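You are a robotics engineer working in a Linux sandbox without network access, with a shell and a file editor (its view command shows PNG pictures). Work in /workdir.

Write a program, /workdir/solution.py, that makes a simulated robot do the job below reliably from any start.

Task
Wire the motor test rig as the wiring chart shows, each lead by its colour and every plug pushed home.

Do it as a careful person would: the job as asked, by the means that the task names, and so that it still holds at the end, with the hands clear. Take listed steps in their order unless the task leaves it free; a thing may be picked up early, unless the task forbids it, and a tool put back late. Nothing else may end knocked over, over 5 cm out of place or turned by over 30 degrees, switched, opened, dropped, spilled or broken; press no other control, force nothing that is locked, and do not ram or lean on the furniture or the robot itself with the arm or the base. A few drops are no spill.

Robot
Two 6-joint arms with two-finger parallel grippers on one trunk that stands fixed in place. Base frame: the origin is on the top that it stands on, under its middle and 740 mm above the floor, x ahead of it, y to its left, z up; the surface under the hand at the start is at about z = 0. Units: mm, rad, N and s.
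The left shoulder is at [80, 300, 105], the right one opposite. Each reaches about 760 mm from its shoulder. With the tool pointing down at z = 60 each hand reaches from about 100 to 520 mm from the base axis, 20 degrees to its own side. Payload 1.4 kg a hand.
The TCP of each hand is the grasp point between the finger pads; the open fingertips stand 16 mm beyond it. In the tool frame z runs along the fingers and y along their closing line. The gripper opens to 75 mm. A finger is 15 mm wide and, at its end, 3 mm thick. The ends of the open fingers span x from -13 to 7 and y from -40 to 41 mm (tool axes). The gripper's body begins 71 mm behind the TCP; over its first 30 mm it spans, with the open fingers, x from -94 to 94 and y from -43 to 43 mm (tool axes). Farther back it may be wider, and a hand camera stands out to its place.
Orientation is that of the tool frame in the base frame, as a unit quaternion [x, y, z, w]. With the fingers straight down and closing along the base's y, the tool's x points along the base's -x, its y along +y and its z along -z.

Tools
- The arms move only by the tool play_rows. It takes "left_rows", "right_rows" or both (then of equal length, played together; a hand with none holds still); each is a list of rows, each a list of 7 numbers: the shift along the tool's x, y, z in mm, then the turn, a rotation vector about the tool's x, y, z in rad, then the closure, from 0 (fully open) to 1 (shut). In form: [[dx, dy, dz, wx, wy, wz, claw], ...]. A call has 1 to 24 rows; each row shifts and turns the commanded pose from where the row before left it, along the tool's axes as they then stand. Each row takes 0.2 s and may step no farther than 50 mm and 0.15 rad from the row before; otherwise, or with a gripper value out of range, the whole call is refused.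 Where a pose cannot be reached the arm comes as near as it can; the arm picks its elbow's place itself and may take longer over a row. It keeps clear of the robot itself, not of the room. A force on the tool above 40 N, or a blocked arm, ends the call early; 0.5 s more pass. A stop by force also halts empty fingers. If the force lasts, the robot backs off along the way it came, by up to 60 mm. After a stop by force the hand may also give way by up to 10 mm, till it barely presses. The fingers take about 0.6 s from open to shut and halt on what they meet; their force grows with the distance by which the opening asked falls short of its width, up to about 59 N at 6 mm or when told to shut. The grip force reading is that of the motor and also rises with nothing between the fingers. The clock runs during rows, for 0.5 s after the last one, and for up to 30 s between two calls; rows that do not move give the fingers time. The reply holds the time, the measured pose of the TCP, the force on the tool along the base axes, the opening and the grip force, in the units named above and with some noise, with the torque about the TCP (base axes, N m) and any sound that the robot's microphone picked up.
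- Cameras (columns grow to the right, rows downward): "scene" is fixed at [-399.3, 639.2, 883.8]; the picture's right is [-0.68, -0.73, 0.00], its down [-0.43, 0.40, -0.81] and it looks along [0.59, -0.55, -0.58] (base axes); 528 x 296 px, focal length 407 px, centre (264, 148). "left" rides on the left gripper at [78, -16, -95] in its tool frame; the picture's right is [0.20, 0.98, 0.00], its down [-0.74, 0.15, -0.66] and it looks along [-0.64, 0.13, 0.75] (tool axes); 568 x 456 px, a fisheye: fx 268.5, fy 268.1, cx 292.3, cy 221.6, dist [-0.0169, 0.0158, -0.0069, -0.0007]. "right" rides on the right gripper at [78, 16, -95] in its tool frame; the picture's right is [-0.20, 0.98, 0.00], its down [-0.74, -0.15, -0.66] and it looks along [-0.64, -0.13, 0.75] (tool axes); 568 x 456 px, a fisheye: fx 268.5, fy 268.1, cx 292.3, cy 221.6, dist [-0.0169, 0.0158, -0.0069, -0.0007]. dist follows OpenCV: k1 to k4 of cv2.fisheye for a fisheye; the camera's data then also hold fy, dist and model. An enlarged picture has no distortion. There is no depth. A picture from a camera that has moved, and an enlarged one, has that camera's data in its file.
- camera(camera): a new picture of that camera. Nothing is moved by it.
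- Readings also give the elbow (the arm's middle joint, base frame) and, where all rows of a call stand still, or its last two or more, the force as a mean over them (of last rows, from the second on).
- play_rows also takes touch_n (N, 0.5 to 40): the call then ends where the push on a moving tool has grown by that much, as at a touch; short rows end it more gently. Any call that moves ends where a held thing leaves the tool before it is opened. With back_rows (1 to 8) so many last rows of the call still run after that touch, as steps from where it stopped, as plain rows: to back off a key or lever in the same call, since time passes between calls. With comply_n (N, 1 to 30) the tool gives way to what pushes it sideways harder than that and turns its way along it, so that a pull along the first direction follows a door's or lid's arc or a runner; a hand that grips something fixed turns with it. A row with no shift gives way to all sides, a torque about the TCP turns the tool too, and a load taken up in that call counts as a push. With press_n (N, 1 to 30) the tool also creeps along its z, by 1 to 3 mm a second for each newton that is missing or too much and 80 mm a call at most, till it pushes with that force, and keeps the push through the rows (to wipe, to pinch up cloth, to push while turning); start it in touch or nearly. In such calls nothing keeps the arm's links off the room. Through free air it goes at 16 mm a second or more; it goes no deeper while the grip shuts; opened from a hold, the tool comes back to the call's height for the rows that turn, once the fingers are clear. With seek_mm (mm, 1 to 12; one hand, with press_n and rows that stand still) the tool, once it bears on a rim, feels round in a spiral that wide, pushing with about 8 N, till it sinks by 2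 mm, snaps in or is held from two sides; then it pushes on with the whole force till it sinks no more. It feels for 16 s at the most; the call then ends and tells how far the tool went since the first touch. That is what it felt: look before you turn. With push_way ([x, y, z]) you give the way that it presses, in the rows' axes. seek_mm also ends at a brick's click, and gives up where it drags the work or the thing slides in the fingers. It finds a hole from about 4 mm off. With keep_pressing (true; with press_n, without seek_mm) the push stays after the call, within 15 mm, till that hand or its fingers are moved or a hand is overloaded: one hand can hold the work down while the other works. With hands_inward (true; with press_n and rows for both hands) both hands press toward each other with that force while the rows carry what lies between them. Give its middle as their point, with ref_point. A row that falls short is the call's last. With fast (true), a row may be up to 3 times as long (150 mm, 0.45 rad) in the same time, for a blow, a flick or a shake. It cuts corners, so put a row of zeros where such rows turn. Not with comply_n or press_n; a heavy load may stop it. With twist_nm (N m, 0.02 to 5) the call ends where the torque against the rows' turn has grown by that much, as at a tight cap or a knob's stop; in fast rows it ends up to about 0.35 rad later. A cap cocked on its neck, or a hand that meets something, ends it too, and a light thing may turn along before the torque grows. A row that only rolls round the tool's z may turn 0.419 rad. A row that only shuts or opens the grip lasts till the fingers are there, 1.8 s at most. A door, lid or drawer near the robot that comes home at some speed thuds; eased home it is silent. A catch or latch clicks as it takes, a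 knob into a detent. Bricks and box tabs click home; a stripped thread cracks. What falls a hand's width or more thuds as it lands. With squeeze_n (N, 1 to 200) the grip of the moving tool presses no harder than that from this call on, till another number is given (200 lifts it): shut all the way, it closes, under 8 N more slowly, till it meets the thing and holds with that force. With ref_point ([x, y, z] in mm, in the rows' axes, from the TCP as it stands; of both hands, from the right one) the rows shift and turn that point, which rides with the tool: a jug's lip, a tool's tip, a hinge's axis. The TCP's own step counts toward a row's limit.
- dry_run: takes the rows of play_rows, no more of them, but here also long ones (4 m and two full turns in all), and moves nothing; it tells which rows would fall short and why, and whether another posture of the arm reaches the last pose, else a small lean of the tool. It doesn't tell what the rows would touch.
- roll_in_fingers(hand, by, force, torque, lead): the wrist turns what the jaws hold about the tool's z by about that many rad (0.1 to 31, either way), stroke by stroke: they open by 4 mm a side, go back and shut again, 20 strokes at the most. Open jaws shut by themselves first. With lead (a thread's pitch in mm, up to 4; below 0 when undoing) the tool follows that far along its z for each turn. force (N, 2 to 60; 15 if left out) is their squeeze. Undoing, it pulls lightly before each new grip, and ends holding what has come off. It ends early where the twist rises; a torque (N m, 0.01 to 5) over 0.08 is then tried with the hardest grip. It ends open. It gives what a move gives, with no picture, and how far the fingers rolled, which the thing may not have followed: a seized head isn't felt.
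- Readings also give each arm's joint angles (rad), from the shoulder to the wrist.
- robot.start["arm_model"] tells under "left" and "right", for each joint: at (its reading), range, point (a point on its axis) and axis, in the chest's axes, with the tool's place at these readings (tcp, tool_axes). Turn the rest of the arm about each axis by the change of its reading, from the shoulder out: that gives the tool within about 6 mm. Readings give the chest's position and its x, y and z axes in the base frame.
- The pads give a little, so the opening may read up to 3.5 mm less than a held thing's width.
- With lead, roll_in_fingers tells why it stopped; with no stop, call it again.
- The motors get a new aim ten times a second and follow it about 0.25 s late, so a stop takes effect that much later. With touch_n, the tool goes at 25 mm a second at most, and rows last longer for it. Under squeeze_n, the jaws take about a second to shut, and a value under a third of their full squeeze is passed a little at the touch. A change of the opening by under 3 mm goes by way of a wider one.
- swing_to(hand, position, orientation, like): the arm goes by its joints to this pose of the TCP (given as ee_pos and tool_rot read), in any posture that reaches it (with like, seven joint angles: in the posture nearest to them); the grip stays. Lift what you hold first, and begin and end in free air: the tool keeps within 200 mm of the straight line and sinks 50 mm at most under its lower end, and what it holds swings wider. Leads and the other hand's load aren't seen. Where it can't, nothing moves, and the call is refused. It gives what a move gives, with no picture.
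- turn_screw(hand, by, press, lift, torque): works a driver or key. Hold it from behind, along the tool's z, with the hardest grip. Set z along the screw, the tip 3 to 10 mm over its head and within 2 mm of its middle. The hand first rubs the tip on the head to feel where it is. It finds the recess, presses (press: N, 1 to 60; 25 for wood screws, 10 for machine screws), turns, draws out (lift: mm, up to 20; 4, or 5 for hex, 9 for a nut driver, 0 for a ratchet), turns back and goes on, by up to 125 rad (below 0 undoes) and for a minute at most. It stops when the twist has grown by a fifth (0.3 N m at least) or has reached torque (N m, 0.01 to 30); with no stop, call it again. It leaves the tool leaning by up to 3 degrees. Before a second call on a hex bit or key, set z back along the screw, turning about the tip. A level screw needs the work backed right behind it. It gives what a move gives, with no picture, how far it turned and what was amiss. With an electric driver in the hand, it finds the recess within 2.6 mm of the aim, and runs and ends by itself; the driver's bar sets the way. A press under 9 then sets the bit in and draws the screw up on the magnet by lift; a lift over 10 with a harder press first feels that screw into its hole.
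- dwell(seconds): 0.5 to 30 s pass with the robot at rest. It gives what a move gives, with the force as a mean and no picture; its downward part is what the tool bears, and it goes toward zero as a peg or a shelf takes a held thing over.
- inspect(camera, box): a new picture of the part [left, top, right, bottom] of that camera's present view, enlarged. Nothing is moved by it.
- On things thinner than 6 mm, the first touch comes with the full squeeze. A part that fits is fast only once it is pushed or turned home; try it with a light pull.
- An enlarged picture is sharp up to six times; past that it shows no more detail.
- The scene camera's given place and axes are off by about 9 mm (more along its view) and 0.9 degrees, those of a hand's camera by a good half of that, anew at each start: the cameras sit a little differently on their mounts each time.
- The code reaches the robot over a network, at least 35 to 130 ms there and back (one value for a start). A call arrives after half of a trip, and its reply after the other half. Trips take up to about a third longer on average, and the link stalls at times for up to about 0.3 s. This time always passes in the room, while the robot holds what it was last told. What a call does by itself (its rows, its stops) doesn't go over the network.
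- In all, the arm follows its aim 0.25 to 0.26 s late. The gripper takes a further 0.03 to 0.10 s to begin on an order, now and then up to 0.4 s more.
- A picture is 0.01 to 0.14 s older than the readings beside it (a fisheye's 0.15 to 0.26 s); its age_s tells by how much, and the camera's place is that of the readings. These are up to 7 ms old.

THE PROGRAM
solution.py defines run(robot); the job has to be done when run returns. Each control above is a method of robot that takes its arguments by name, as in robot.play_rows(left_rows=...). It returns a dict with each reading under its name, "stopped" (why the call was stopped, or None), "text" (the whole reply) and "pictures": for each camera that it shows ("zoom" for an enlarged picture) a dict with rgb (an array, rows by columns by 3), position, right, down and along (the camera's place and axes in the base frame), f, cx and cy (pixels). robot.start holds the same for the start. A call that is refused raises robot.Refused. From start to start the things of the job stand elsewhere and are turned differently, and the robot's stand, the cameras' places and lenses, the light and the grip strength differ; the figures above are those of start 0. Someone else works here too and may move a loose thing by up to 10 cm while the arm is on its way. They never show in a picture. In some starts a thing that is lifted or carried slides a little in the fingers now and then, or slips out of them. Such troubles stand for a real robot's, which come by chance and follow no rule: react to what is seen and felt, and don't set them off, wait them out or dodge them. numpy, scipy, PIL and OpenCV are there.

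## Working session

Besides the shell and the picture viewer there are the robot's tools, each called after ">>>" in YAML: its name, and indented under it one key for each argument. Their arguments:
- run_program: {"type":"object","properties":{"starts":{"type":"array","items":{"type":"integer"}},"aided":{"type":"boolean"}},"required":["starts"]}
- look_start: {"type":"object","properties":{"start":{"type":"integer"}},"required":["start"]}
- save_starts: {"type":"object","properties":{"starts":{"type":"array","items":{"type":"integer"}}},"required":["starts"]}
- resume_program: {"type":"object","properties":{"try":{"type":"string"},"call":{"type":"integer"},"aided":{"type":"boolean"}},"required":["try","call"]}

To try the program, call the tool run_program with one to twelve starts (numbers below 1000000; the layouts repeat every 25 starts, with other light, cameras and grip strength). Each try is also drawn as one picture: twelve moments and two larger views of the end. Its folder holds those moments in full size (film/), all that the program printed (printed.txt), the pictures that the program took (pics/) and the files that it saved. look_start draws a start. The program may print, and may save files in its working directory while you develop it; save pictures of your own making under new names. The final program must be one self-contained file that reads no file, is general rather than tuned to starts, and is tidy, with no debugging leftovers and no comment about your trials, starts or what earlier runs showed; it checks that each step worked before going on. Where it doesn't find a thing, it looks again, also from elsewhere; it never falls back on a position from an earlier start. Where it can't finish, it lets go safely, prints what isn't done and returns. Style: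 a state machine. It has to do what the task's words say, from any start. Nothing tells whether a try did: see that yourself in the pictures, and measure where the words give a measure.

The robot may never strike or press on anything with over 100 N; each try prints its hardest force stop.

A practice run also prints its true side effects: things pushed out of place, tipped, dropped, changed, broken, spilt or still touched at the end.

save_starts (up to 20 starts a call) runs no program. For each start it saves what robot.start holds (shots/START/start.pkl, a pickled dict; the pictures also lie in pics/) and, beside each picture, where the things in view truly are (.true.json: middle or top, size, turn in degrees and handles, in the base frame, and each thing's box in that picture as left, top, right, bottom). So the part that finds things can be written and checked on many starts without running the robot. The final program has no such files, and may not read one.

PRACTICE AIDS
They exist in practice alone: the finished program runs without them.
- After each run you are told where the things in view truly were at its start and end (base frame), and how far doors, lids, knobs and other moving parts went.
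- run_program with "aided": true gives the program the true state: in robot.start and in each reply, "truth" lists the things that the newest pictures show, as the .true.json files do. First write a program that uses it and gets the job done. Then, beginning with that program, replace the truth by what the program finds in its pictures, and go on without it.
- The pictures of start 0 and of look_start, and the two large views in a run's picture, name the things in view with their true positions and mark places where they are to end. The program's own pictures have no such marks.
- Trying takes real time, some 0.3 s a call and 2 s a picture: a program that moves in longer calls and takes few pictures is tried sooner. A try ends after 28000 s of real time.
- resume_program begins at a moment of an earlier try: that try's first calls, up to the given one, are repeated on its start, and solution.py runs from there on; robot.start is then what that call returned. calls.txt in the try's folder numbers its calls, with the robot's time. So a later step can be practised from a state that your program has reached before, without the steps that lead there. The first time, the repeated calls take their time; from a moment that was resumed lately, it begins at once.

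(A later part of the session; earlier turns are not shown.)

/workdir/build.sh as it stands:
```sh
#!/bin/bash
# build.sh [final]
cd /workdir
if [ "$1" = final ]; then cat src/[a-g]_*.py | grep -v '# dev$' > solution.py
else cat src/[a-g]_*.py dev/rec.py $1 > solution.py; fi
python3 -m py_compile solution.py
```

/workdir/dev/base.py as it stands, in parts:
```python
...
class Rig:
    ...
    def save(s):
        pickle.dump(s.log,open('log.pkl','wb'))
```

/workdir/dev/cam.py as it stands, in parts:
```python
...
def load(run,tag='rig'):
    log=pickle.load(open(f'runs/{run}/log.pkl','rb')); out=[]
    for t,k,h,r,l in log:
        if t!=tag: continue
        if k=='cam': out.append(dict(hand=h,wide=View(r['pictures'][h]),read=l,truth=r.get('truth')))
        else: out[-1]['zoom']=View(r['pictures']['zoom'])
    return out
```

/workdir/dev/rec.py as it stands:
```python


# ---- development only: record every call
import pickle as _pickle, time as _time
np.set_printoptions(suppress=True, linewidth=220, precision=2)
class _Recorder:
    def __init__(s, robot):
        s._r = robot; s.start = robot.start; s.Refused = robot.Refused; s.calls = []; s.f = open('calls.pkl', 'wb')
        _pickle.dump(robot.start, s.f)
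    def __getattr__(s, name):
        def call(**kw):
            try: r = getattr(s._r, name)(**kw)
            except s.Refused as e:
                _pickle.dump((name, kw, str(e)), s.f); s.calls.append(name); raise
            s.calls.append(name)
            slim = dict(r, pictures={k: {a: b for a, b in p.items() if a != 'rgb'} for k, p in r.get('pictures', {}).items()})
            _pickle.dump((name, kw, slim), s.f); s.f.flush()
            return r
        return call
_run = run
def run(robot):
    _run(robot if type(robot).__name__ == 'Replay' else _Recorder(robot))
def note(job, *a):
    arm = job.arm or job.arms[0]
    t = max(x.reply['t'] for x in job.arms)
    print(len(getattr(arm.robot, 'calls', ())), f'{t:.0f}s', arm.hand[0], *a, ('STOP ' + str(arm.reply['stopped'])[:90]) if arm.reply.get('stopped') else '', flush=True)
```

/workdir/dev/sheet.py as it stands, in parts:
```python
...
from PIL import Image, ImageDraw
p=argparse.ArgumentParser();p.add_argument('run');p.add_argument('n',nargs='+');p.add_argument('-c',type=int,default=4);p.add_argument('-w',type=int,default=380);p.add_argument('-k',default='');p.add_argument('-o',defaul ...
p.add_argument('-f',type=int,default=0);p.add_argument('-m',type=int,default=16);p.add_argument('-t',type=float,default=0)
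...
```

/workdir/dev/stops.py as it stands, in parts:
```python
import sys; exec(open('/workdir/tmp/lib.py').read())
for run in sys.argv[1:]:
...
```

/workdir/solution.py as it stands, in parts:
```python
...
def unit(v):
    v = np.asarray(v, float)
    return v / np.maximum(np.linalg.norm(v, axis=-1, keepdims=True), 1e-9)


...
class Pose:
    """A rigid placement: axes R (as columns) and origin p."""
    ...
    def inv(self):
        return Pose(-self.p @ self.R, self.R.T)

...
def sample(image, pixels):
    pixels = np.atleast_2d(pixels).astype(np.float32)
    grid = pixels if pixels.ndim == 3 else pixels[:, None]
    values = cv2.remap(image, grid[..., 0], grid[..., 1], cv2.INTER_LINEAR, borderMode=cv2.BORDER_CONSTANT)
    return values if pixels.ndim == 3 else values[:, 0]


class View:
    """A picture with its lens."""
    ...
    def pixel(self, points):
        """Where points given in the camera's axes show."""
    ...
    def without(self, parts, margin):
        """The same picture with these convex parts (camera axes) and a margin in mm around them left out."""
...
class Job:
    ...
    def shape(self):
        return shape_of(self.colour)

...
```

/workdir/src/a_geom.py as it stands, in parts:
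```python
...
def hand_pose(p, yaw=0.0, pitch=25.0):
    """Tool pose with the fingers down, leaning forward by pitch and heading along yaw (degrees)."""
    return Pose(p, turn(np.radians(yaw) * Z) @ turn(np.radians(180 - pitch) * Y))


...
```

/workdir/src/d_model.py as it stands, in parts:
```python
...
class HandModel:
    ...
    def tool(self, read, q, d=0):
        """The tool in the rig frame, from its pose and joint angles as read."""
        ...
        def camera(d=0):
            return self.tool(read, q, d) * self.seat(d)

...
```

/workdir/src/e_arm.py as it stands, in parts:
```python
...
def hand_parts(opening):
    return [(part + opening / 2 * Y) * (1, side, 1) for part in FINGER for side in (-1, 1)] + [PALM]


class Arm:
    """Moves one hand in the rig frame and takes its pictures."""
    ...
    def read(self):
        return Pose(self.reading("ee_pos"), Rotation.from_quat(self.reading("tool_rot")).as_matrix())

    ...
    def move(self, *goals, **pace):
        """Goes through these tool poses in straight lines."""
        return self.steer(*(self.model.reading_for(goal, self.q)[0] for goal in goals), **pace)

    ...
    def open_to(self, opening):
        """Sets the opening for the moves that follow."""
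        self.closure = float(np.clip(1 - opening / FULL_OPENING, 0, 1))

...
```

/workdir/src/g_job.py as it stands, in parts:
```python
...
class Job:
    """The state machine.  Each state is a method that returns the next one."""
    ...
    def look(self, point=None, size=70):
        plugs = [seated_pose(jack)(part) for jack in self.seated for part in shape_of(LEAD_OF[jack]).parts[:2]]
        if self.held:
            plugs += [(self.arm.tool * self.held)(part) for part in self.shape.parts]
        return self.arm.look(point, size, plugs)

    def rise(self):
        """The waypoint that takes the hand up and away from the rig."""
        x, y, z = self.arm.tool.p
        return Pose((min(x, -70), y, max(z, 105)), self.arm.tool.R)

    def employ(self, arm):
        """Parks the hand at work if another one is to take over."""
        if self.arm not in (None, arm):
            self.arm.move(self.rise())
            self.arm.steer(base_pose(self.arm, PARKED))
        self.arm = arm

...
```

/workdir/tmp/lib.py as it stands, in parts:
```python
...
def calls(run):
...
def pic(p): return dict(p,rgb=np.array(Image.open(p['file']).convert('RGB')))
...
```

```bash
cd /workdir && cat >> dev/rec.py <<'E'
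_look = Arm.look
def _logged_look(self, *a, **k):
    v = _look(self, *a, **k)
    if type(self.robot).__name__ != 'Replay':
        with open('looks.pkl', 'ab') as f:
            _pickle.dump((len(self.robot.calls), self.hand, v.camera.p, v.camera.R, v.tool.p, v.tool.R, v.wood, v.fitting, self.width, self.model.state.copy()), f)
    return v
Arm.look = _logged_look
E
cat > dev/e6.py <<'E'
def _scan(self):
    for arm, ys in ((self.arms[1], (-620, -470, -320)), (self.arms[0], (-250, -100))):
        self.employ(arm); arm.open_to(0)
        for y in ys:
            arm.move(self.rise(), hand_pose((-120, y, 150), 0, 12)); v = self.look(); note(self, y, v.fitting)
            arm.move(hand_pose((-240, y, 150), 0, 14)); v = self.look(); note(self, y, v.fitting, arm.tool.p)
    return self.finish
_scan.__name__ = 'scan'; Job.scan = _scan
Job.finish = lambda self: self.employ(None)
E
./build.sh dev/e6.py
```

```text
(no output)
```

>>> run_program:
  starts: [25,26,27,28,29,30,31,32,33,34,35,36]

```text
start 25: the program ran to its end; ended at 49 s after 38 calls; force stops 0; side effects: none; picture: runs/012_start25/film.png
truly, at the start (base frame, mm): red lead middle [291.0, 144.0, 4.0]; red plug middle [415.0, 137.0, 6.0], turned -107.0 degrees; red plug middle [396.0, 80.0, 6.0], turned -109.0 degrees; black lead middle [224.0, 207.0, 3.0]; black plug middle [335.0, 275.0, 6.0], turned -69.0 degrees; black plug middle [341.0, 216.0, 6.0], turned -70.0 degrees; orange lead middle [252.0, -19.0, 4.0]; orange plug middle [327.0, 34.0, 6.0], turned -74.0 degrees; orange plug middle [343.0, -24.0, 6.0], turned -76.0 degrees; yellow lead middle [247.0, -370.0, 4.0]; yellow plug middle [355.0, -356.0, 6.0], turned -96.0 degrees; yellow plug middle [357.0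, -408.0, 6.0], turned -98.0 degrees; blue lead middle [244.0, -95.0, 5.0]; blue plug middle [359.0, -104.0, 6.0], turned -107.0 degrees; blue plug middle [348.0, -161.0, 6.0], turned -109.0 degrees; green lead middle [260.0, -315.0, 3.0]
truly, at the end (base frame, mm): red lead middle [291.0, 144.0, 4.0]; red plug middle [415.0, 137.0, 6.0], turned -107.0 degrees; red plug middle [396.0, 80.0, 6.0], turned -109.0 degrees; black lead middle [224.0, 207.0, 3.0]; black plug middle [335.0, 275.0, 6.0], turned -69.0 degrees; black plug middle [341.0, 216.0, 6.0], turned -70.0 degrees; orange lead middle [252.0, -19.0, 4.0]; orange plug middle [327.0, 34.0, 6.0], turned -74.0 degrees; orange plug middle [343.0, -24.0, 6.0], turned -76.0 degrees; yellow lead middle [247.0, -370.0, 4.0]; yellow plug middle [355.0, -356.0, 6.0], turned -96.0 degrees; yellow plug middle [357.0, -408.0, 6.0], turned -98.0 degrees; blue lead middle [244.0, -95.0, 5.0]; blue plug middle [359.0, -104.0, 6.0], turned -107.0 degrees; blue plug middle [348.0, -161.0, 6.0], turned -109.0 degrees; green lead middle [260.0, -315.0, 3.0]
0 0s l STATE survey None 
6 7s l left [267, 54, 217] [453.34 245.47   0.01] [1.8  0.67 2.92] 
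13 17s l right [297, 223, 206] [438.08 245.93   0.01] [-8.59  1.63  5.26] 
14 20s l STATE scan None 
16 22s r -620 163 
18 24s r -620 177 [-239.42 -619.28  151.09] 
20 26s r -470 272 
22 28s r -470 201 [-240.18 -467.97  148.09] 
24 30s r -320 282 
26 32s r -320 202 [-239.86 -318.16  147.86] 
30 40s l -250 246 
32 41s l -250 266 [-239.96 -254.33  148.71] 
34 44s l -100 240 
36 46s l -100 215 [-238.95 -101.73  152.05] 
36 46s l STATE <lambda> None

start 26: the program ran to its end; ended at 52 s after 38 calls; force stops 0; side effects: none; picture: runs/012_start26/film.png
truly, at the start (base frame, mm): red lead middle [262.0, 30.0, 4.0]; red plug middle [377.0, 59.0, 6.0], turned 108.0 degrees; red plug middle [375.0, 3.0, 6.0], turned 72.0 degrees; black lead middle [225.0, 147.0, 3.0]; black plug middle [348.0, 162.0, 6.0], turned -97.0 degrees; black plug middle [341.0, 102.0, 6.0], turned -97.0 degrees; orange lead middle [331.0, -61.0, 3.0]; orange plug middle [415.0, -90.0, 6.0], turned -131.0 degrees; orange plug middle [382.0, -141.0, 6.0], turned -128.0 degrees; yellow lead middle [310.0, -431.0, 4.0]; yellow plug middle [421.0, -405.0, 6.0], turned -92.0 degrees; yellow plug middle [421.0, -465.0, 6.0], turned -91.0 degrees; blue lead middle [242.0, -289.0, 3.0]; blue plug middle [339.0, -217.0, 6.0], turned -66.0 degrees; blue plug middle [358.0, -273.0, 6.0], turned -69.0 degrees; green lead middle [245.0, -373.0, 3.0]
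truly, at the end (base frame, mm): red lead middle [262.0, 30.0, 4.0]; red plug middle [377.0, 59.0, 6.0], turned 108.0 degrees; red plug middle [375.0, 3.0, 6.0], turned 72.0 degrees; black lead middle [225.0, 147.0, 3.0]; black plug middle [348.0, 162.0, 6.0], turned -97.0 degrees; black plug middle [341.0, 102.0, 6.0], turned -97.0 degrees; orange lead middle [331.0, -61.0, 3.0]; orange plug middle [415.0, -90.0, 6.0], turned -131.0 degrees; orange plug middle [382.0, -141.0, 6.0], turned -128.0 degrees; yellow lead middle [310.0, -431.0, 4.0]; yellow plug middle [421.0, -405.0, 6.0], turned -92.0 degrees; yellow plug middle [421.0, -465.0, 6.0], turned -91.0 degrees; blue lead middle [242.0, -289.0, 3.0]; blue plug middle [339.0, -217.0, 6.0], turned -66.0 degrees; blue plug middle [358.0, -273.0, 6.0], turned -69.0 degrees; green lead middle [245.0, -373.0, 3.0]
0 0s l STATE survey None 
6 7s l left [195, 64, 152] [425.79 145.95   0.01] [-5.35 -3.11 -3.91] 
13 17s l right [318, 251, 230] [449.37 137.41  -0.02] [-7.15  6.31 -4.27] 
14 20s l STATE scan None 
16 22s r -620 177 
18 24s r -620 190 [-237.7  -621.13  150.47] 
20 27s r -470 282 
22 29s r -470 219 [-237.2  -468.34  150.85] 
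24 31s r -320 282 
26 33s r -320 200 [-240.26 -318.24  148.65] 
30 40s l -250 269 
32 42s l -250 238 [-252.11 -206.47  149.75] 
34 45s l -100 178 
36 47s l -100 224 [-253.78  -59.63  151.23] 
36 47s l STATE <lambda> None

start 27: the program ran to its end; ended at 49 s after 38 calls; force stops 0; side effects: none; picture: runs/012_start27/film.png
truly, at the start (base frame, mm): red lead middle [277.0, -16.0, 3.0]; red plug middle [400.0, 2.0, 6.0], turned -96.0 degrees; red plug middle [394.0, -58.0, 6.0], turned -96.0 degrees; black lead middle [223.0, 160.0, 3.0]; black plug middle [347.0, 175.0, 6.0], turned -97.0 degrees; black plug middle [340.0, 116.0, 6.0], turned -97.0 degrees; orange lead middle [253.0, -146.0, 4.0]; orange plug middle [336.0, -99.0, 6.0], turned -76.0 degrees; orange plug middle [339.0, -153.0, 7.0], turned -73.0 degrees; yellow lead middle [285.0, -506.0, 3.0]; yellow plug middle [384.0, -449.0, 6.0], turned -75.0 degrees; yellow plug middle [399.0, -507.0, 6.0], turned -75.0 degrees; blue lead middle [300.0, -217.0, 4.0]; blue plug middle [417.0, -217.0, 6.0], turned -102.0 degrees; blue plug middle [406.0, -275.0, 6.0], turned -105.0 degrees; green lead middle [255.0, -333.0, 3.0]
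truly, at the end (base frame, mm): red lead middle [277.0, -16.0, 3.0]; red plug middle [400.0, 2.0, 6.0], turned -96.0 degrees; red plug middle [394.0, -58.0, 6.0], turned -96.0 degrees; black lead middle [223.0, 160.0, 3.0]; black plug middle [347.0, 175.0, 6.0], turned -97.0 degrees; black plug middle [340.0, 116.0, 6.0], turned -97.0 degrees; orange lead middle [253.0, -146.0, 4.0]; orange plug middle [336.0, -99.0, 6.0], turned -76.0 degrees; orange plug middle [339.0, -153.0, 7.0], turned -73.0 degrees; yellow lead middle [285.0, -506.0, 3.0]; yellow plug middle [384.0, -449.0, 6.0], turned -75.0 degrees; yellow plug middle [399.0, -507.0, 6.0], turned -75.0 degrees; blue lead middle [300.0, -217.0, 4.0]; blue plug middle [417.0, -217.0, 6.0], turned -102.0 degrees; blue plug middle [406.0, -275.0, 6.0], turned -105.0 degrees; green lead middle [255.0, -333.0, 3.0]
0 0s l STATE survey None 
6 7s l left [204, 116, 175] [451.35 147.23   0.01] [ 3.16 -7.3  -8.81] 
13 17s l right [328, 281, 268] [448.69 140.05  -0.01] [-8.79 -1.8  -0.1 ] 
14 20s l STATE scan None 
16 22s r -620 160 
18 24s r -620 187 [-238.33 -621.    149.57] 
20 26s r -470 282 
22 28s r -470 234 [-238.05 -470.1   149.  ] 
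24 30s r -320 294 
26 32s r -320 215 [-238.4  -318.28  149.54] 
30 39s l -250 231 
32 41s l -250 241 [-254.92 -188.19  150.76] 
34 44s l -100 166 
36 45s l -100 216 [-262.35  -37.62  150.79] 
36 45s l STATE <lambda> None

start 28: the program ran to its end; ended at 51 s after 38 calls; force stops 0; side effects: none; picture: runs/012_start28/film.png
truly, at the start (base frame, mm): red lead middle [230.0, 101.0, 3.0]; red plug middle [348.0, 137.0, 6.0], turned -87.0 degrees; red plug middle [352.0, 77.0, 6.0], turned -87.0 degrees; black lead middle [299.0, 179.0, 3.0]; black plug middle [416.0, 197.0, 6.0], turned -86.0 degrees; black plug middle [420.0, 137.0, 6.0], turned -86.0 degrees; orange lead middle [249.0, -8.0, 3.0]; orange plug middle [340.0, 6.0, 6.0], turned -100.0 degrees; orange plug middle [329.0, -53.0, 6.0], turned -100.0 degrees; yellow lead middle [197.0, -332.0, 3.0]; yellow plug middle [311.0, -321.0, 6.0], turned -100.0 degrees; yellow plug middle [301.0, -380.0, 6.0], turned -100.0 degrees; blue lead middle [331.0, -77.0, 6.0]; blue plug middle [416.0, 7.0, 6.0], turned -95.0 degrees; blue plug middle [411.0, -53.0, 6.0], turned -95.0 degrees; green lead middle [272.0, -162.0, 3.0]
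truly, at the end (base frame, mm): red lead middle [230.0, 101.0, 3.0]; red plug middle [348.0, 137.0, 6.0], turned -87.0 degrees; red plug middle [352.0, 77.0, 6.0], turned -87.0 degrees; black lead middle [299.0, 179.0, 3.0]; black plug middle [416.0, 197.0, 6.0], turned -86.0 degrees; black plug middle [420.0, 137.0, 6.0], turned -86.0 degrees; orange lead middle [249.0, -8.0, 3.0]; orange plug middle [340.0, 6.0, 6.0], turned -100.0 degrees; orange plug middle [329.0, -53.0, 6.0], turned -100.0 degrees; yellow lead middle [197.0, -332.0, 3.0]; yellow plug middle [311.0, -321.0, 6.0], turned -100.0 degrees; yellow plug middle [301.0, -380.0, 6.0], turned -100.0 degrees; blue lead middle [331.0, -77.0, 6.0]; blue plug middle [416.0, 7.0, 6.0], turned -95.0 degrees; blue plug middle [411.0, -53.0, 6.0], turned -95.0 degrees; green lead middle [272.0, -162.0, 3.0]
0 0s l STATE survey None 
6 7s l left [272, 94, 219] [464.83 240.67  -0.02] [-7.09 -9.95 -4.24] 
13 18s l right [326, 221, 262] [429.8  252.52   0.02] [ 5.1   3.74 -7.18] 
14 21s l STATE scan None 
16 23s r -620 187 
18 25s r -620 188 [-238.66 -619.22  152.7 ] 
20 27s r -470 299 
22 29s r -470 268 [-237.13 -469.05  150.41] 
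24 31s r -320 314 
26 33s r -320 232 [-239.13 -316.99  150.1 ] 
30 41s l -250 243 
32 43s l -250 245 [-241.86 -252.27  146.33] 
34 45s l -100 223 
36 47s l -100 231 [-239.97 -101.84  148.22] 
36 47s l STATE <lambda> None

start 29: the program ran to its end; ended at 51 s after 38 calls; force stops 0; side effects: none; picture: runs/012_start29/film.png
truly, at the start (base frame, mm): red lead middle [195.0, 58.0, 3.0]; red plug middle [318.0, 80.0, 6.0], turned -94.0 degrees; red plug middle [314.0, 20.0, 6.0], turned -94.0 degrees; black lead middle [288.0, 238.0, 3.0]; black plug middle [413.0, 223.0, 6.0], turned -114.0 degrees; black plug middle [389.0, 168.0, 6.0], turned -114.0 degrees; orange lead middle [298.0, -56.0, 3.0]; orange plug middle [386.0, -33.0, 6.0], turned -95.0 degrees; orange plug middle [381.0, -93.0, 6.0], turned -95.0 degrees; yellow lead middle [248.0, -407.0, 3.0]; yellow plug middle [360.0, -384.0, 6.0], turned -94.0 degrees; yellow plug middle [357.0, -444.0, 6.0], turned -94.0 degrees; blue lead middle [288.0, -132.0, 3.0]; blue plug middle [408.0, -141.0, 6.0], turned -109.0 degrees; blue plug middle [388.0, -198.0, 6.0], turned -109.0 degrees; green lead middle [231.0, -221.0, 3.0]
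truly, at the end (base frame, mm): red lead middle [195.0, 58.0, 3.0]; red plug middle [318.0, 80.0, 6.0], turned -94.0 degrees; red plug middle [314.0, 20.0, 6.0], turned -94.0 degrees; black lead middle [288.0, 238.0, 3.0]; black plug middle [413.0, 223.0, 6.0], turned -114.0 degrees; black plug middle [389.0, 168.0, 6.0], turned -114.0 degrees; orange lead middle [298.0, -56.0, 3.0]; orange plug middle [386.0, -33.0, 6.0], turned -95.0 degrees; orange plug middle [381.0, -93.0, 6.0], turned -95.0 degrees; yellow lead middle [248.0, -407.0, 3.0]; yellow plug middle [360.0, -384.0, 6.0], turned -94.0 degrees; yellow plug middle [357.0, -444.0, 6.0], turned -94.0 degrees; blue lead middle [288.0, -132.0, 3.0]; blue plug middle [408.0, -141.0, 6.0], turned -109.0 degrees; blue plug middle [388.0, -198.0, 6.0], turned -109.0 degrees; green lead middle [231.0, -221.0, 3.0]
0 0s l STATE survey None 
6 7s l left [236, 83, 168] [415.53 206.33   0.05] [  9.53 -18.55 -16.88] 
13 18s l right [335, 234, 248] [442.42 195.09  -0.  ] [ 4.91  0.93 -0.94] 
14 21s l STATE scan None 
16 23s r -620 183 
18 24s r -620 193 [-239.58 -620.71  150.23] 
20 27s r -470 301 
22 29s r -470 275 [-238.88 -469.99  148.61] 
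24 31s r -320 326 
26 33s r -320 245 [-237.82 -319.25  148.46] 
30 41s l -250 10 
32 42s l -250 13 [-239.81 -248.47  148.12] 
34 45s l -100 25 
36 47s l -100 26 [-240.82 -101.65  149.66] 
36 47s l STATE <lambda> None

start 30: the program ran to its end; ended at 50 s after 38 calls; force stops 0; side effects: none; picture: runs/012_start30/film.png
truly, at the start (base frame, mm): red lead middle [221.0, 125.0, 3.0]; red plug middle [345.0, 111.0, 6.0], turned -110.0 degrees; red plug middle [324.0, 55.0, 6.0], turned -110.0 degrees; black lead middle [208.0, 270.0, 3.0]; black plug middle [323.0, 224.0, 6.0], turned -126.0 degrees; black plug middle [288.0, 175.0, 6.0], turned -126.0 degrees; orange lead middle [288.0, 19.0, 3.0]; orange plug middle [378.0, 3.0, 6.0], turned -119.0 degrees; orange plug middle [349.0, -49.0, 6.0], turned -119.0 degrees; yellow lead middle [243.0, -387.0, 3.0]; yellow plug middle [351.0, -350.0, 6.0], turned -86.0 degrees; yellow plug middle [355.0, -410.0, 6.0], turned -86.0 degrees; blue lead middle [270.0, -135.0, 3.0]; blue plug middle [381.0, -91.0, 6.0], turned -83.0 degrees; blue plug middle [388.0, -151.0, 6.0], turned -83.0 degrees; green lead middle [271.0, -293.0, 3.0]
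truly, at the end (base frame, mm): red lead middle [221.0, 125.0, 3.0]; red plug middle [345.0, 111.0, 6.0], turned -110.0 degrees; red plug middle [324.0, 55.0, 6.0], turned -110.0 degrees; black lead middle [208.0, 270.0, 3.0]; black plug middle [323.0, 224.0, 6.0], turned -126.0 degrees; black plug middle [288.0, 175.0, 6.0], turned -126.0 degrees; orange lead middle [288.0, 19.0, 3.0]; orange plug middle [378.0, 3.0, 6.0], turned -119.0 degrees; orange plug middle [349.0, -49.0, 6.0], turned -119.0 degrees; yellow lead middle [243.0, -387.0, 3.0]; yellow plug middle [351.0, -350.0, 6.0], turned -86.0 degrees; yellow plug middle [355.0, -410.0, 6.0], turned -86.0 degrees; blue lead middle [270.0, -135.0, 3.0]; blue plug middle [381.0, -91.0, 6.0], turned -83.0 degrees; blue plug middle [388.0, -151.0, 6.0], turned -83.0 degrees; green lead middle [271.0, -293.0, 3.0]
0 0s l STATE survey None 
6 7s l left [264, 164, 208] [446.06 243.08   0.01] [-0.07  1.43 -0.85] 
13 17s l right [299, 205, 233] [444.24 242.64  -0.01] [ 5.59  2.29 -2.37] 
14 20s l STATE scan None 
16 22s r -620 179 
18 24s r -620 192 [-237.45 -621.16  149.38] 
20 26s r -470 287 
22 28s r -470 246 [-240.87 -468.94  149.68] 
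24 30s r -320 300 
26 32s r -320 233 [-240.12 -321.01  150.74] 
30 40s l -250 257 
32 42s l -250 234 [-243.37 -248.1   146.2 ] 
34 44s l -100 230 
36 46s l -100 192 [-239.5  -100.4   146.63] 
36 46s l STATE <lambda> None

start 31: the program ran to its end; ended at 47 s after 38 calls; force stops 0; side effects: none; picture: runs/012_start31/film.png
truly, at the start (base frame, mm): red lead middle [280.0, 114.0, 3.0]; red plug middle [404.0, 116.0, 6.0], turned -103.0 degrees; red plug middle [391.0, 58.0, 6.0], turned -103.0 degrees; black lead middle [230.0, 235.0, 3.0]; black plug middle [355.0, 240.0, 6.0], turned -102.0 degrees; black plug middle [342.0, 181.0, 6.0], turned -102.0 degrees; orange lead middle [300.0, -71.0, 3.0]; orange plug middle [357.0, 1.0, 6.0], turned -58.0 degrees; orange plug middle [389.0, -50.0, 6.0], turned -58.0 degrees; yellow lead middle [297.0, -315.0, 3.0]; yellow plug middle [411.0, -306.0, 6.0], turned -101.0 degrees; yellow plug middle [400.0, -365.0, 6.0], turned -101.0 degrees; blue lead middle [301.0, -156.0, 3.0]; blue plug middle [404.0, -96.0, 6.0], turned -74.0 degrees; blue plug middle [420.0, -153.0, 6.0], turned -74.0 degrees; green lead middle [286.0, -239.0, 3.0]
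truly, at the end (base frame, mm): red lead middle [280.0, 114.0, 3.0]; red plug middle [404.0, 116.0, 6.0], turned -103.0 degrees; red plug middle [391.0, 58.0, 6.0], turned -103.0 degrees; black lead middle [230.0, 235.0, 3.0]; black plug middle [355.0, 240.0, 6.0], turned -102.0 degrees; black plug middle [342.0, 181.0, 6.0], turned -102.0 degrees; orange lead middle [300.0, -71.0, 3.0]; orange plug middle [357.0, 1.0, 6.0], turned -58.0 degrees; orange plug middle [389.0, -50.0, 6.0], turned -58.0 degrees; yellow lead middle [297.0, -315.0, 3.0]; yellow plug middle [411.0, -306.0, 6.0], turned -101.0 degrees; yellow plug middle [400.0, -365.0, 6.0], turned -101.0 degrees; blue lead middle [301.0, -156.0, 3.0]; blue plug middle [404.0, -96.0, 6.0], turned -74.0 degrees; blue plug middle [420.0, -153.0, 6.0], turned -74.0 degrees; green lead middle [286.0, -239.0, 3.0]
0 0s l STATE survey None 
6 6s l left [267, 174, 212] [423.95 249.19   0.03] [ 13.46 -20.41 -33.76] 
13 16s l right [299, 166, 207] [429.46 239.45  -0.01] [8.73 1.33 2.44] 
14 19s l STATE scan None 
16 21s r -620 173 
18 23s r -620 194 [-239.78 -619.62  151.47] 
20 25s r -470 287 
22 27s r -470 256 [-240.06 -469.09  149.81] 
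24 29s r -320 318 
26 31s r -320 248 [-240.2  -318.42  149.87] 
30 38s l -250 16 
32 40s l -250 6 [-239.22 -248.96  149.18] 
34 42s l -100 11 
36 44s l -100 10 [-239.26 -100.95  150.32] 
36 44s l STATE <lambda> None

start 32: the program ran to its end; ended at 50 s after 38 calls; force stops 0; side effects: none; picture: runs/012_start32/film.png
truly, at the start (base frame, mm): red lead middle [241.0, -57.0, 3.0]; red plug middle [326.0, 34.0, 6.0], turned -57.0 degrees; red plug middle [358.0, -17.0, 6.0], turned -57.0 degrees; black lead middle [279.0, 71.0, 3.0]; black plug middle [383.0, 139.0, 6.0], turned -71.0 degrees; black plug middle [403.0, 82.0, 6.0], turned -71.0 degrees; orange lead middle [253.0, -128.0, 6.0]; orange plug middle [335.0, -96.0, 6.0], turned -90.0 degrees; orange plug middle [343.0, -155.0, 6.0], turned -89.0 degrees; yellow lead middle [248.0, -395.0, 5.0]; yellow plug middle [355.0, -423.0, 6.0], turned -122.0 degrees; yellow plug middle [331.0, -477.0, 6.0], turned -119.0 degrees; blue lead middle [297.0, -153.0, 3.0]; blue plug middle [417.0, -167.0, 6.0], turned -111.0 degrees; blue plug middle [392.0, -222.0, 6.0], turned -105.0 degrees; green lead middle [309.0, -335.0, 4.0]
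truly, at the end (base frame, mm): red lead middle [241.0, -57.0, 3.0]; red plug middle [326.0, 34.0, 6.0], turned -57.0 degrees; red plug middle [358.0, -17.0, 6.0], turned -57.0 degrees; black lead middle [279.0, 71.0, 3.0]; black plug middle [383.0, 139.0, 6.0], turned -71.0 degrees; black plug middle [403.0, 82.0, 6.0], turned -71.0 degrees; orange lead middle [253.0, -128.0, 6.0]; orange plug middle [335.0, -96.0, 6.0], turned -90.0 degrees; orange plug middle [343.0, -155.0, 6.0], turned -89.0 degrees; yellow lead middle [248.0, -395.0, 5.0]; yellow plug middle [355.0, -423.0, 6.0], turned -122.0 degrees; yellow plug middle [331.0, -477.0, 6.0], turned -119.0 degrees; blue lead middle [297.0, -153.0, 3.0]; blue plug middle [417.0, -167.0, 6.0], turned -111.0 degrees; blue plug middle [392.0, -222.0, 6.0], turned -105.0 degrees; green lead middle [309.0, -335.0, 4.0]
0 0s l STATE survey None 
6 7s l left [198, 98, 161] [425.81 147.11   0.02] [ 13.82  -7.24 -14.7 ] 
13 17s l right [332, 271, 257] [432.24 149.86   0.01] [-4.96  3.53  2.51] 
14 20s l STATE scan None 
16 22s r -620 182 
18 24s r -620 199 [-241.32 -620.98  150.82] 
20 26s r -470 300 
22 28s r -470 250 [-240.38 -467.06  149.64] 
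24 31s r -320 309 
26 32s r -320 224 [-241.14 -318.39  145.41] 
30 40s l -250 12 
32 42s l -250 13 [-247.89 -198.25  151.5 ] 
34 44s l -100 31 
36 46s l -100 26 [-256.13  -51.12  151.01] 
36 46s l STATE <lambda> None

start 33: the program ran to its end; ended at 48 s after 38 calls; force stops 0; side effects: none; picture: runs/012_start33/film.png
truly, at the start (base frame, mm): red lead middle [224.0, 123.0, 3.0]; red plug middle [347.0, 102.0, 6.0], turned -115.0 degrees; red plug middle [321.0, 47.0, 6.0], turned -115.0 degrees; black lead middle [253.0, 200.0, 3.0]; black plug middle [377.0, 203.0, 6.0], turned -101.0 degrees; black plug middle [365.0, 144.0, 6.0], turned -101.0 degrees; orange lead middle [294.0, -60.0, 3.0]; orange plug middle [381.0, -30.0, 6.0], turned -90.0 degrees; orange plug middle [380.0, -90.0, 6.0], turned -90.0 degrees; yellow lead middle [289.0, -435.0, 3.0]; yellow plug middle [382.0, -368.0, 6.0], turned -70.0 degrees; yellow plug middle [403.0, -425.0, 6.0], turned -70.0 degrees; blue lead middle [292.0, -186.0, 3.0]; blue plug middle [400.0, -133.0, 6.0], turned -79.0 degrees; blue plug middle [409.0, -193.0, 6.0], turned -78.0 degrees; green lead middle [205.0, -235.0, 4.0]
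truly, at the end (base frame, mm): red lead middle [224.0, 123.0, 3.0]; red plug middle [347.0, 102.0, 6.0], turned -115.0 degrees; red plug middle [321.0, 47.0, 6.0], turned -115.0 degrees; black lead middle [253.0, 200.0, 3.0]; black plug middle [377.0, 203.0, 6.0], turned -101.0 degrees; black plug middle [365.0, 144.0, 6.0], turned -101.0 degrees; orange lead middle [294.0, -60.0, 3.0]; orange plug middle [381.0, -30.0, 6.0], turned -90.0 degrees; orange plug middle [380.0, -90.0, 6.0], turned -90.0 degrees; yellow lead middle [289.0, -435.0, 3.0]; yellow plug middle [382.0, -368.0, 6.0], turned -70.0 degrees; yellow plug middle [403.0, -425.0, 6.0], turned -70.0 degrees; blue lead middle [292.0, -186.0, 3.0]; blue plug middle [400.0, -133.0, 6.0], turned -79.0 degrees; blue plug middle [409.0, -193.0, 6.0], turned -78.0 degrees; green lead middle [205.0, -235.0, 4.0]
0 0s l STATE survey None 
6 6s l left [238, 85, 185] [449.19 191.74  -0.  ] [ 1.12 -0.21  1.87] 
13 16s l right [336, 245, 247] [450.23 193.89  -0.01] [-6.02 -3.29 -4.52] 
14 19s l STATE scan None 
16 21s r -620 159 
18 23s r -620 178 [-239.6  -619.54  150.24] 
20 25s r -470 276 
22 27s r -470 240 [-238.29 -468.95  149.35] 
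24 29s r -320 295 
26 31s r -320 223 [-238.33 -319.32  150.94] 
30 38s l -250 250 
32 40s l -250 256 [-246.49 -230.87  150.15] 
34 42s l -100 218 
36 44s l -100 214 [-247.47  -79.39  149.  ] 
36 44s l STATE <lambda> None

start 34: the program ran to its end; ended at 48 s after 38 calls; force stops 0; side effects: none; picture: runs/012_start34/film.png
truly, at the start (base frame, mm): red lead middle [263.0, 195.0, 3.0]; red plug middle [373.0, 253.0, 6.0], turned -76.0 degrees; red plug middle [388.0, 194.0, 6.0], turned -76.0 degrees; black lead middle [255.0, 329.0, 3.0]; black plug middle [376.0, 359.0, 6.0], turned -90.0 degrees; black plug middle [376.0, 299.0, 6.0], turned -90.0 degrees; orange lead middle [282.0, 63.0, 3.0]; orange plug middle [364.0, 104.0, 6.0], turned -83.0 degrees; orange plug middle [371.0, 44.0, 6.0], turned -83.0 degrees; yellow lead middle [269.0, -232.0, 3.0]; yellow plug middle [380.0, -203.0, 6.0], turned -90.0 degrees; yellow plug middle [380.0, -263.0, 6.0], turned -90.0 degrees; blue lead middle [280.0, -41.0, 3.0]; blue plug middle [395.0, -9.0, 6.0], turned -89.0 degrees; blue plug middle [396.0, -69.0, 6.0], turned -89.0 degrees; green lead middle [241.0, -152.0, 3.0]
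truly, at the end (base frame, mm): red lead middle [263.0, 195.0, 3.0]; red plug middle [373.0, 253.0, 6.0], turned -76.0 degrees; red plug middle [388.0, 194.0, 6.0], turned -76.0 degrees; black lead middle [255.0, 329.0, 3.0]; black plug middle [376.0, 359.0, 6.0], turned -90.0 degrees; black plug middle [376.0, 299.0, 6.0], turned -90.0 degrees; orange lead middle [282.0, 63.0, 3.0]; orange plug middle [364.0, 104.0, 6.0], turned -83.0 degrees; orange plug middle [371.0, 44.0, 6.0], turned -83.0 degrees; yellow lead middle [269.0, -232.0, 3.0]; yellow plug middle [380.0, -203.0, 6.0], turned -90.0 degrees; yellow plug middle [380.0, -263.0, 6.0], turned -90.0 degrees; blue lead middle [280.0, -41.0, 3.0]; blue plug middle [395.0, -9.0, 6.0], turned -89.0 degrees; blue plug middle [396.0, -69.0, 6.0], turned -89.0 degrees; green lead middle [241.0, -152.0, 3.0]
0 0s l STATE survey None 
6 7s l left [293, 233, 244] [444.42 345.87   0.01] [10.75 -3.26 -1.57] 
13 17s l right [290, 222, 237] [435.52 341.5   -0.  ] [-3.5   3.03  6.28] 
14 20s l STATE scan None 
16 22s r -620 172 
18 24s r -620 195 [-237.98 -616.71  151.23] 
20 26s r -470 290 
22 28s r -470 262 [-239.68 -465.91  150.64] 
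24 30s r -320 309 
26 32s r -320 235 [-238.87 -322.39  150.88] 
30 39s l -250 270 
32 41s l -250 279 [-240.94 -251.14  148.72] 
34 43s l -100 259 
36 45s l -100 241 [-239.16 -100.7   149.58] 
36 45s l STATE <lambda> None

start 35: the program ran to its end; ended at 50 s after 38 calls; force stops 0; side effects: none; picture: runs/012_start35/film.png
truly, at the start (base frame, mm): red lead middle [283.0, 3.0, 3.0]; red plug middle [399.0, 49.0, 6.0], turned -82.0 degrees; red plug middle [407.0, -10.0, 6.0], turned -82.0 degrees; black lead middle [200.0, 124.0, 3.0]; black plug middle [325.0, 125.0, 6.0], turned -104.0 degrees; black plug middle [310.0, 66.0, 6.0], turned -104.0 degrees; orange lead middle [284.0, -101.0, 3.0]; orange plug middle [373.0, -79.0, 6.0], turned -95.0 degrees; orange plug middle [368.0, -138.0, 6.0], turned -95.0 degrees; yellow lead middle [300.0, -507.0, 3.0]; yellow plug middle [407.0, -468.0, 6.0], turned -85.0 degrees; yellow plug middle [412.0, -528.0, 6.0], turned -85.0 degrees; blue lead middle [225.0, -214.0, 3.0]; blue plug middle [341.0, -186.0, 6.0], turned -91.0 degrees; blue plug middle [340.0, -246.0, 6.0], turned -91.0 degrees; green lead middle [268.0, -293.0, 3.0]
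truly, at the end (base frame, mm): red lead middle [283.0, 3.0, 3.0]; red plug middle [399.0, 49.0, 6.0], turned -82.0 degrees; red plug middle [407.0, -10.0, 6.0], turned -82.0 degrees; black lead middle [200.0, 124.0, 3.0]; black plug middle [325.0, 125.0, 6.0], turned -104.0 degrees; black plug middle [310.0, 66.0, 6.0], turned -104.0 degrees; orange lead middle [284.0, -101.0, 3.0]; orange plug middle [373.0, -79.0, 6.0], turned -95.0 degrees; orange plug middle [368.0, -138.0, 6.0], turned -95.0 degrees; yellow lead middle [300.0, -507.0, 3.0]; yellow plug middle [407.0, -468.0, 6.0], turned -85.0 degrees; yellow plug middle [412.0, -528.0, 6.0], turned -85.0 degrees; blue lead middle [225.0, -214.0, 3.0]; blue plug middle [341.0, -186.0, 6.0], turned -91.0 degrees; blue plug middle [340.0, -246.0, 6.0], turned -91.0 degrees; green lead middle [268.0, -293.0, 3.0]
0 0s l STATE survey None 
6 7s l left [203, 94, 169] [432.92 134.79  -0.01] [  6.73  -7.75 -14.5 ] 
13 17s l right [326, 268, 249] [435.22 147.09  -0.  ] [-7.45  0.27  4.11] 
14 20s l STATE scan None 
16 22s r -620 164 
18 24s r -620 196 [-238.52 -620.62  150.85] 
20 26s r -470 288 
22 28s r -470 233 [-238.82 -468.78  149.41] 
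24 30s r -320 311 
26 32s r -320 224 [-240.64 -319.35  150.3 ] 
30 40s l -250 232 
32 42s l -250 259 [-250.74 -193.37  151.49] 
34 44s l -100 186 
36 46s l -100 216 [-261.25  -44.28  150.99] 
36 46s l STATE <lambda> None

start 36: the program ran to its end; ended at 48 s after 38 calls; force stops 0; side effects: none; picture: runs/012_start36/film.png
truly, at the start (base frame, mm): red lead middle [202.0, 82.0, 3.0]; red plug middle [288.0, 172.0, 6.0], turned -57.0 degrees; red plug middle [320.0, 122.0, 6.0], turned -57.0 degrees; black lead middle [297.0, 216.0, 3.0]; black plug middle [412.0, 259.0, 6.0], turned -80.0 degrees; black plug middle [422.0, 200.0, 6.0], turned -80.0 degrees; orange lead middle [315.0, 45.0, 3.0]; orange plug middle [405.0, 59.0, 6.0], turned -100.0 degrees; orange plug middle [394.0, 0.0, 6.0], turned -100.0 degrees; yellow lead middle [237.0, -344.0, 3.0]; yellow plug middle [327.0, -273.0, 6.0], turned -67.0 degrees; yellow plug middle [350.0, -328.0, 6.0], turned -67.0 degrees; blue lead middle [233.0, -63.0, 3.0]; blue plug middle [353.0, -54.0, 6.0], turned -101.0 degrees; blue plug middle [341.0, -113.0, 6.0], turned -101.0 degrees; green lead middle [290.0, -177.0, 3.0]
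truly, at the end (base frame, mm): red lead middle [202.0, 82.0, 3.0]; red plug middle [288.0, 172.0, 6.0], turned -57.0 degrees; red plug middle [320.0, 122.0, 6.0], turned -57.0 degrees; black lead middle [297.0, 216.0, 3.0]; black plug middle [412.0, 259.0, 6.0], turned -80.0 degrees; orange lead middle [315.0, 45.0, 3.0]; orange plug middle [405.0, 59.0, 6.0], turned -100.0 degrees; orange plug middle [394.0, 0.0, 6.0], turned -100.0 degrees; yellow lead middle [237.0, -344.0, 3.0]; yellow plug middle [327.0, -273.0, 6.0], turned -67.0 degrees; yellow plug middle [350.0, -328.0, 6.0], turned -67.0 degrees; blue lead middle [233.0, -63.0, 3.0]; blue plug middle [353.0, -54.0, 6.0], turned -101.0 degrees; blue plug middle [341.0, -113.0, 6.0], turned -101.0 degrees; green lead middle [290.0, -177.0, 3.0]; green plug middle [399.0, -170.0, 6.0], turned -102.0 degrees
0 0s l STATE survey None 
6 6s l left [259, 183, 241] [450.16 268.48  -0.03] [-8.54  8.72  1.99] 
13 16s l right [305, 212, 268] [437.73 293.34  -0.  ] [-1.72 -0.61  1.37] 
14 20s l STATE scan None 
16 21s r -620 171 
18 23s r -620 194 [-238.85 -619.65  147.49] 
20 26s r -470 284 
22 27s r -470 255 [-240.48 -471.39  150.3 ] 
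24 30s r -320 317 
26 32s r -320 242 [-241.7  -316.33  149.17] 
30 39s l -250 251 
32 41s l -250 215 [-240.3  -247.9   148.66] 
34 43s l -100 243 
36 45s l -100 197 [-238.01  -98.14  150.91] 
36 45s l STATE <lambda> None
```

```bash
cd /workdir && ls -l --time-style=+%H:%M runs/012_start{25,30,36}/{solution.py,printed.txt} | awk '{print $6,$7}' && sed -i "s/    print(len(getattr(arm.robot, 'calls', ()))\(.*\)flush=True)/    print(len(getattr(arm.robot, 'calls', ()))\1flush=True, file=_notes)/" dev/rec.py && echo "_notes = open('notes.txt', 'a')" >> dev/rec.py && cat >> tmp/lib.py <<'E'
def looks(run):
    """[(call, View)] with camera poses as the program had them"""
    st,C=calls(run); f=open(f'/workdir/runs/{run}/looks.pkl','rb'); out=[]
    while True:
        try: n,hand,p,R,tp,tR,wood,fit,width,state=pickle.load(f)
        except EOFError: break
        out.append(dict(n=n,hand=hand,camera=Pose(p,R),tool=Pose(tp,tR),wood=wood,fit=fit,width=width,state=state,pic=list(C[n-1][2]['pictures'].values())[0],wide=list(C[n-1-(C[n-1][0]=='inspect')][2]['pictures'].values())[0]))
    return out
def view_of(l,key='pic'):
    p=pic(l[key]); v=View(p); v.rgb=p['rgb']; v.camera=l['camera']; v.tool=l['tool']; v.wood=l['wood']
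    seat=(l['tool'].inv()*l['camera']).inv()
    return v.without([seat(x) for x in hand_parts(l['width'])],2.0 if v.dist is not None else .5)
exec(open('/workdir/src/e_arm.py').read())
def mosaic(vs,x0=0,x1=-380,y0=130,y1=-760,res=1.0,z=3):
    xs,ys=np.arange(x0,x1,-res),np.arange(y0,y1,-res); T=np.stack(np.broadcast_arrays(xs[:,None],ys[None],z),-1)
    best=np.zeros(T.shape[:2]); out=np.zeros(T.shape,np.uint8)
    for v in vs:
        u=v.pixel(v.camera.inv()(T)); w=sample(v.clear,u)*unit(v.camera.p-T)[...,2]; m=w>best; best[m]=w[m]; out[m]=sample(v.rgb,u)[m]
    return out
E
python3 - <<'E'
exec(open('/workdir/tmp/lib.py').read())
ims=[]
for s in range(25,37):
    vs=[view_of(l) for l in looks(f'012_start{s}')[6:] if l['fit']>100]
    m=mosaic(vs,res=1.6); cv2.putText(m,str(s-25),(5,20),0,.7,(255,255,255),2); ims.append(m)
Image.fromarray(np.vstack([np.hstack(ims[i:i+3]) for i in range(0,12,3)])).save('/workdir/tmp/a.png')
E
```

```text
10:43 runs/012_start25/printed.txt
10:42 runs/012_start25/solution.py
10:43 runs/012_start30/printed.txt
10:42 runs/012_start30/solution.py
10:44 runs/012_start36/printed.txt
10:42 runs/012_start36/solution.py
```

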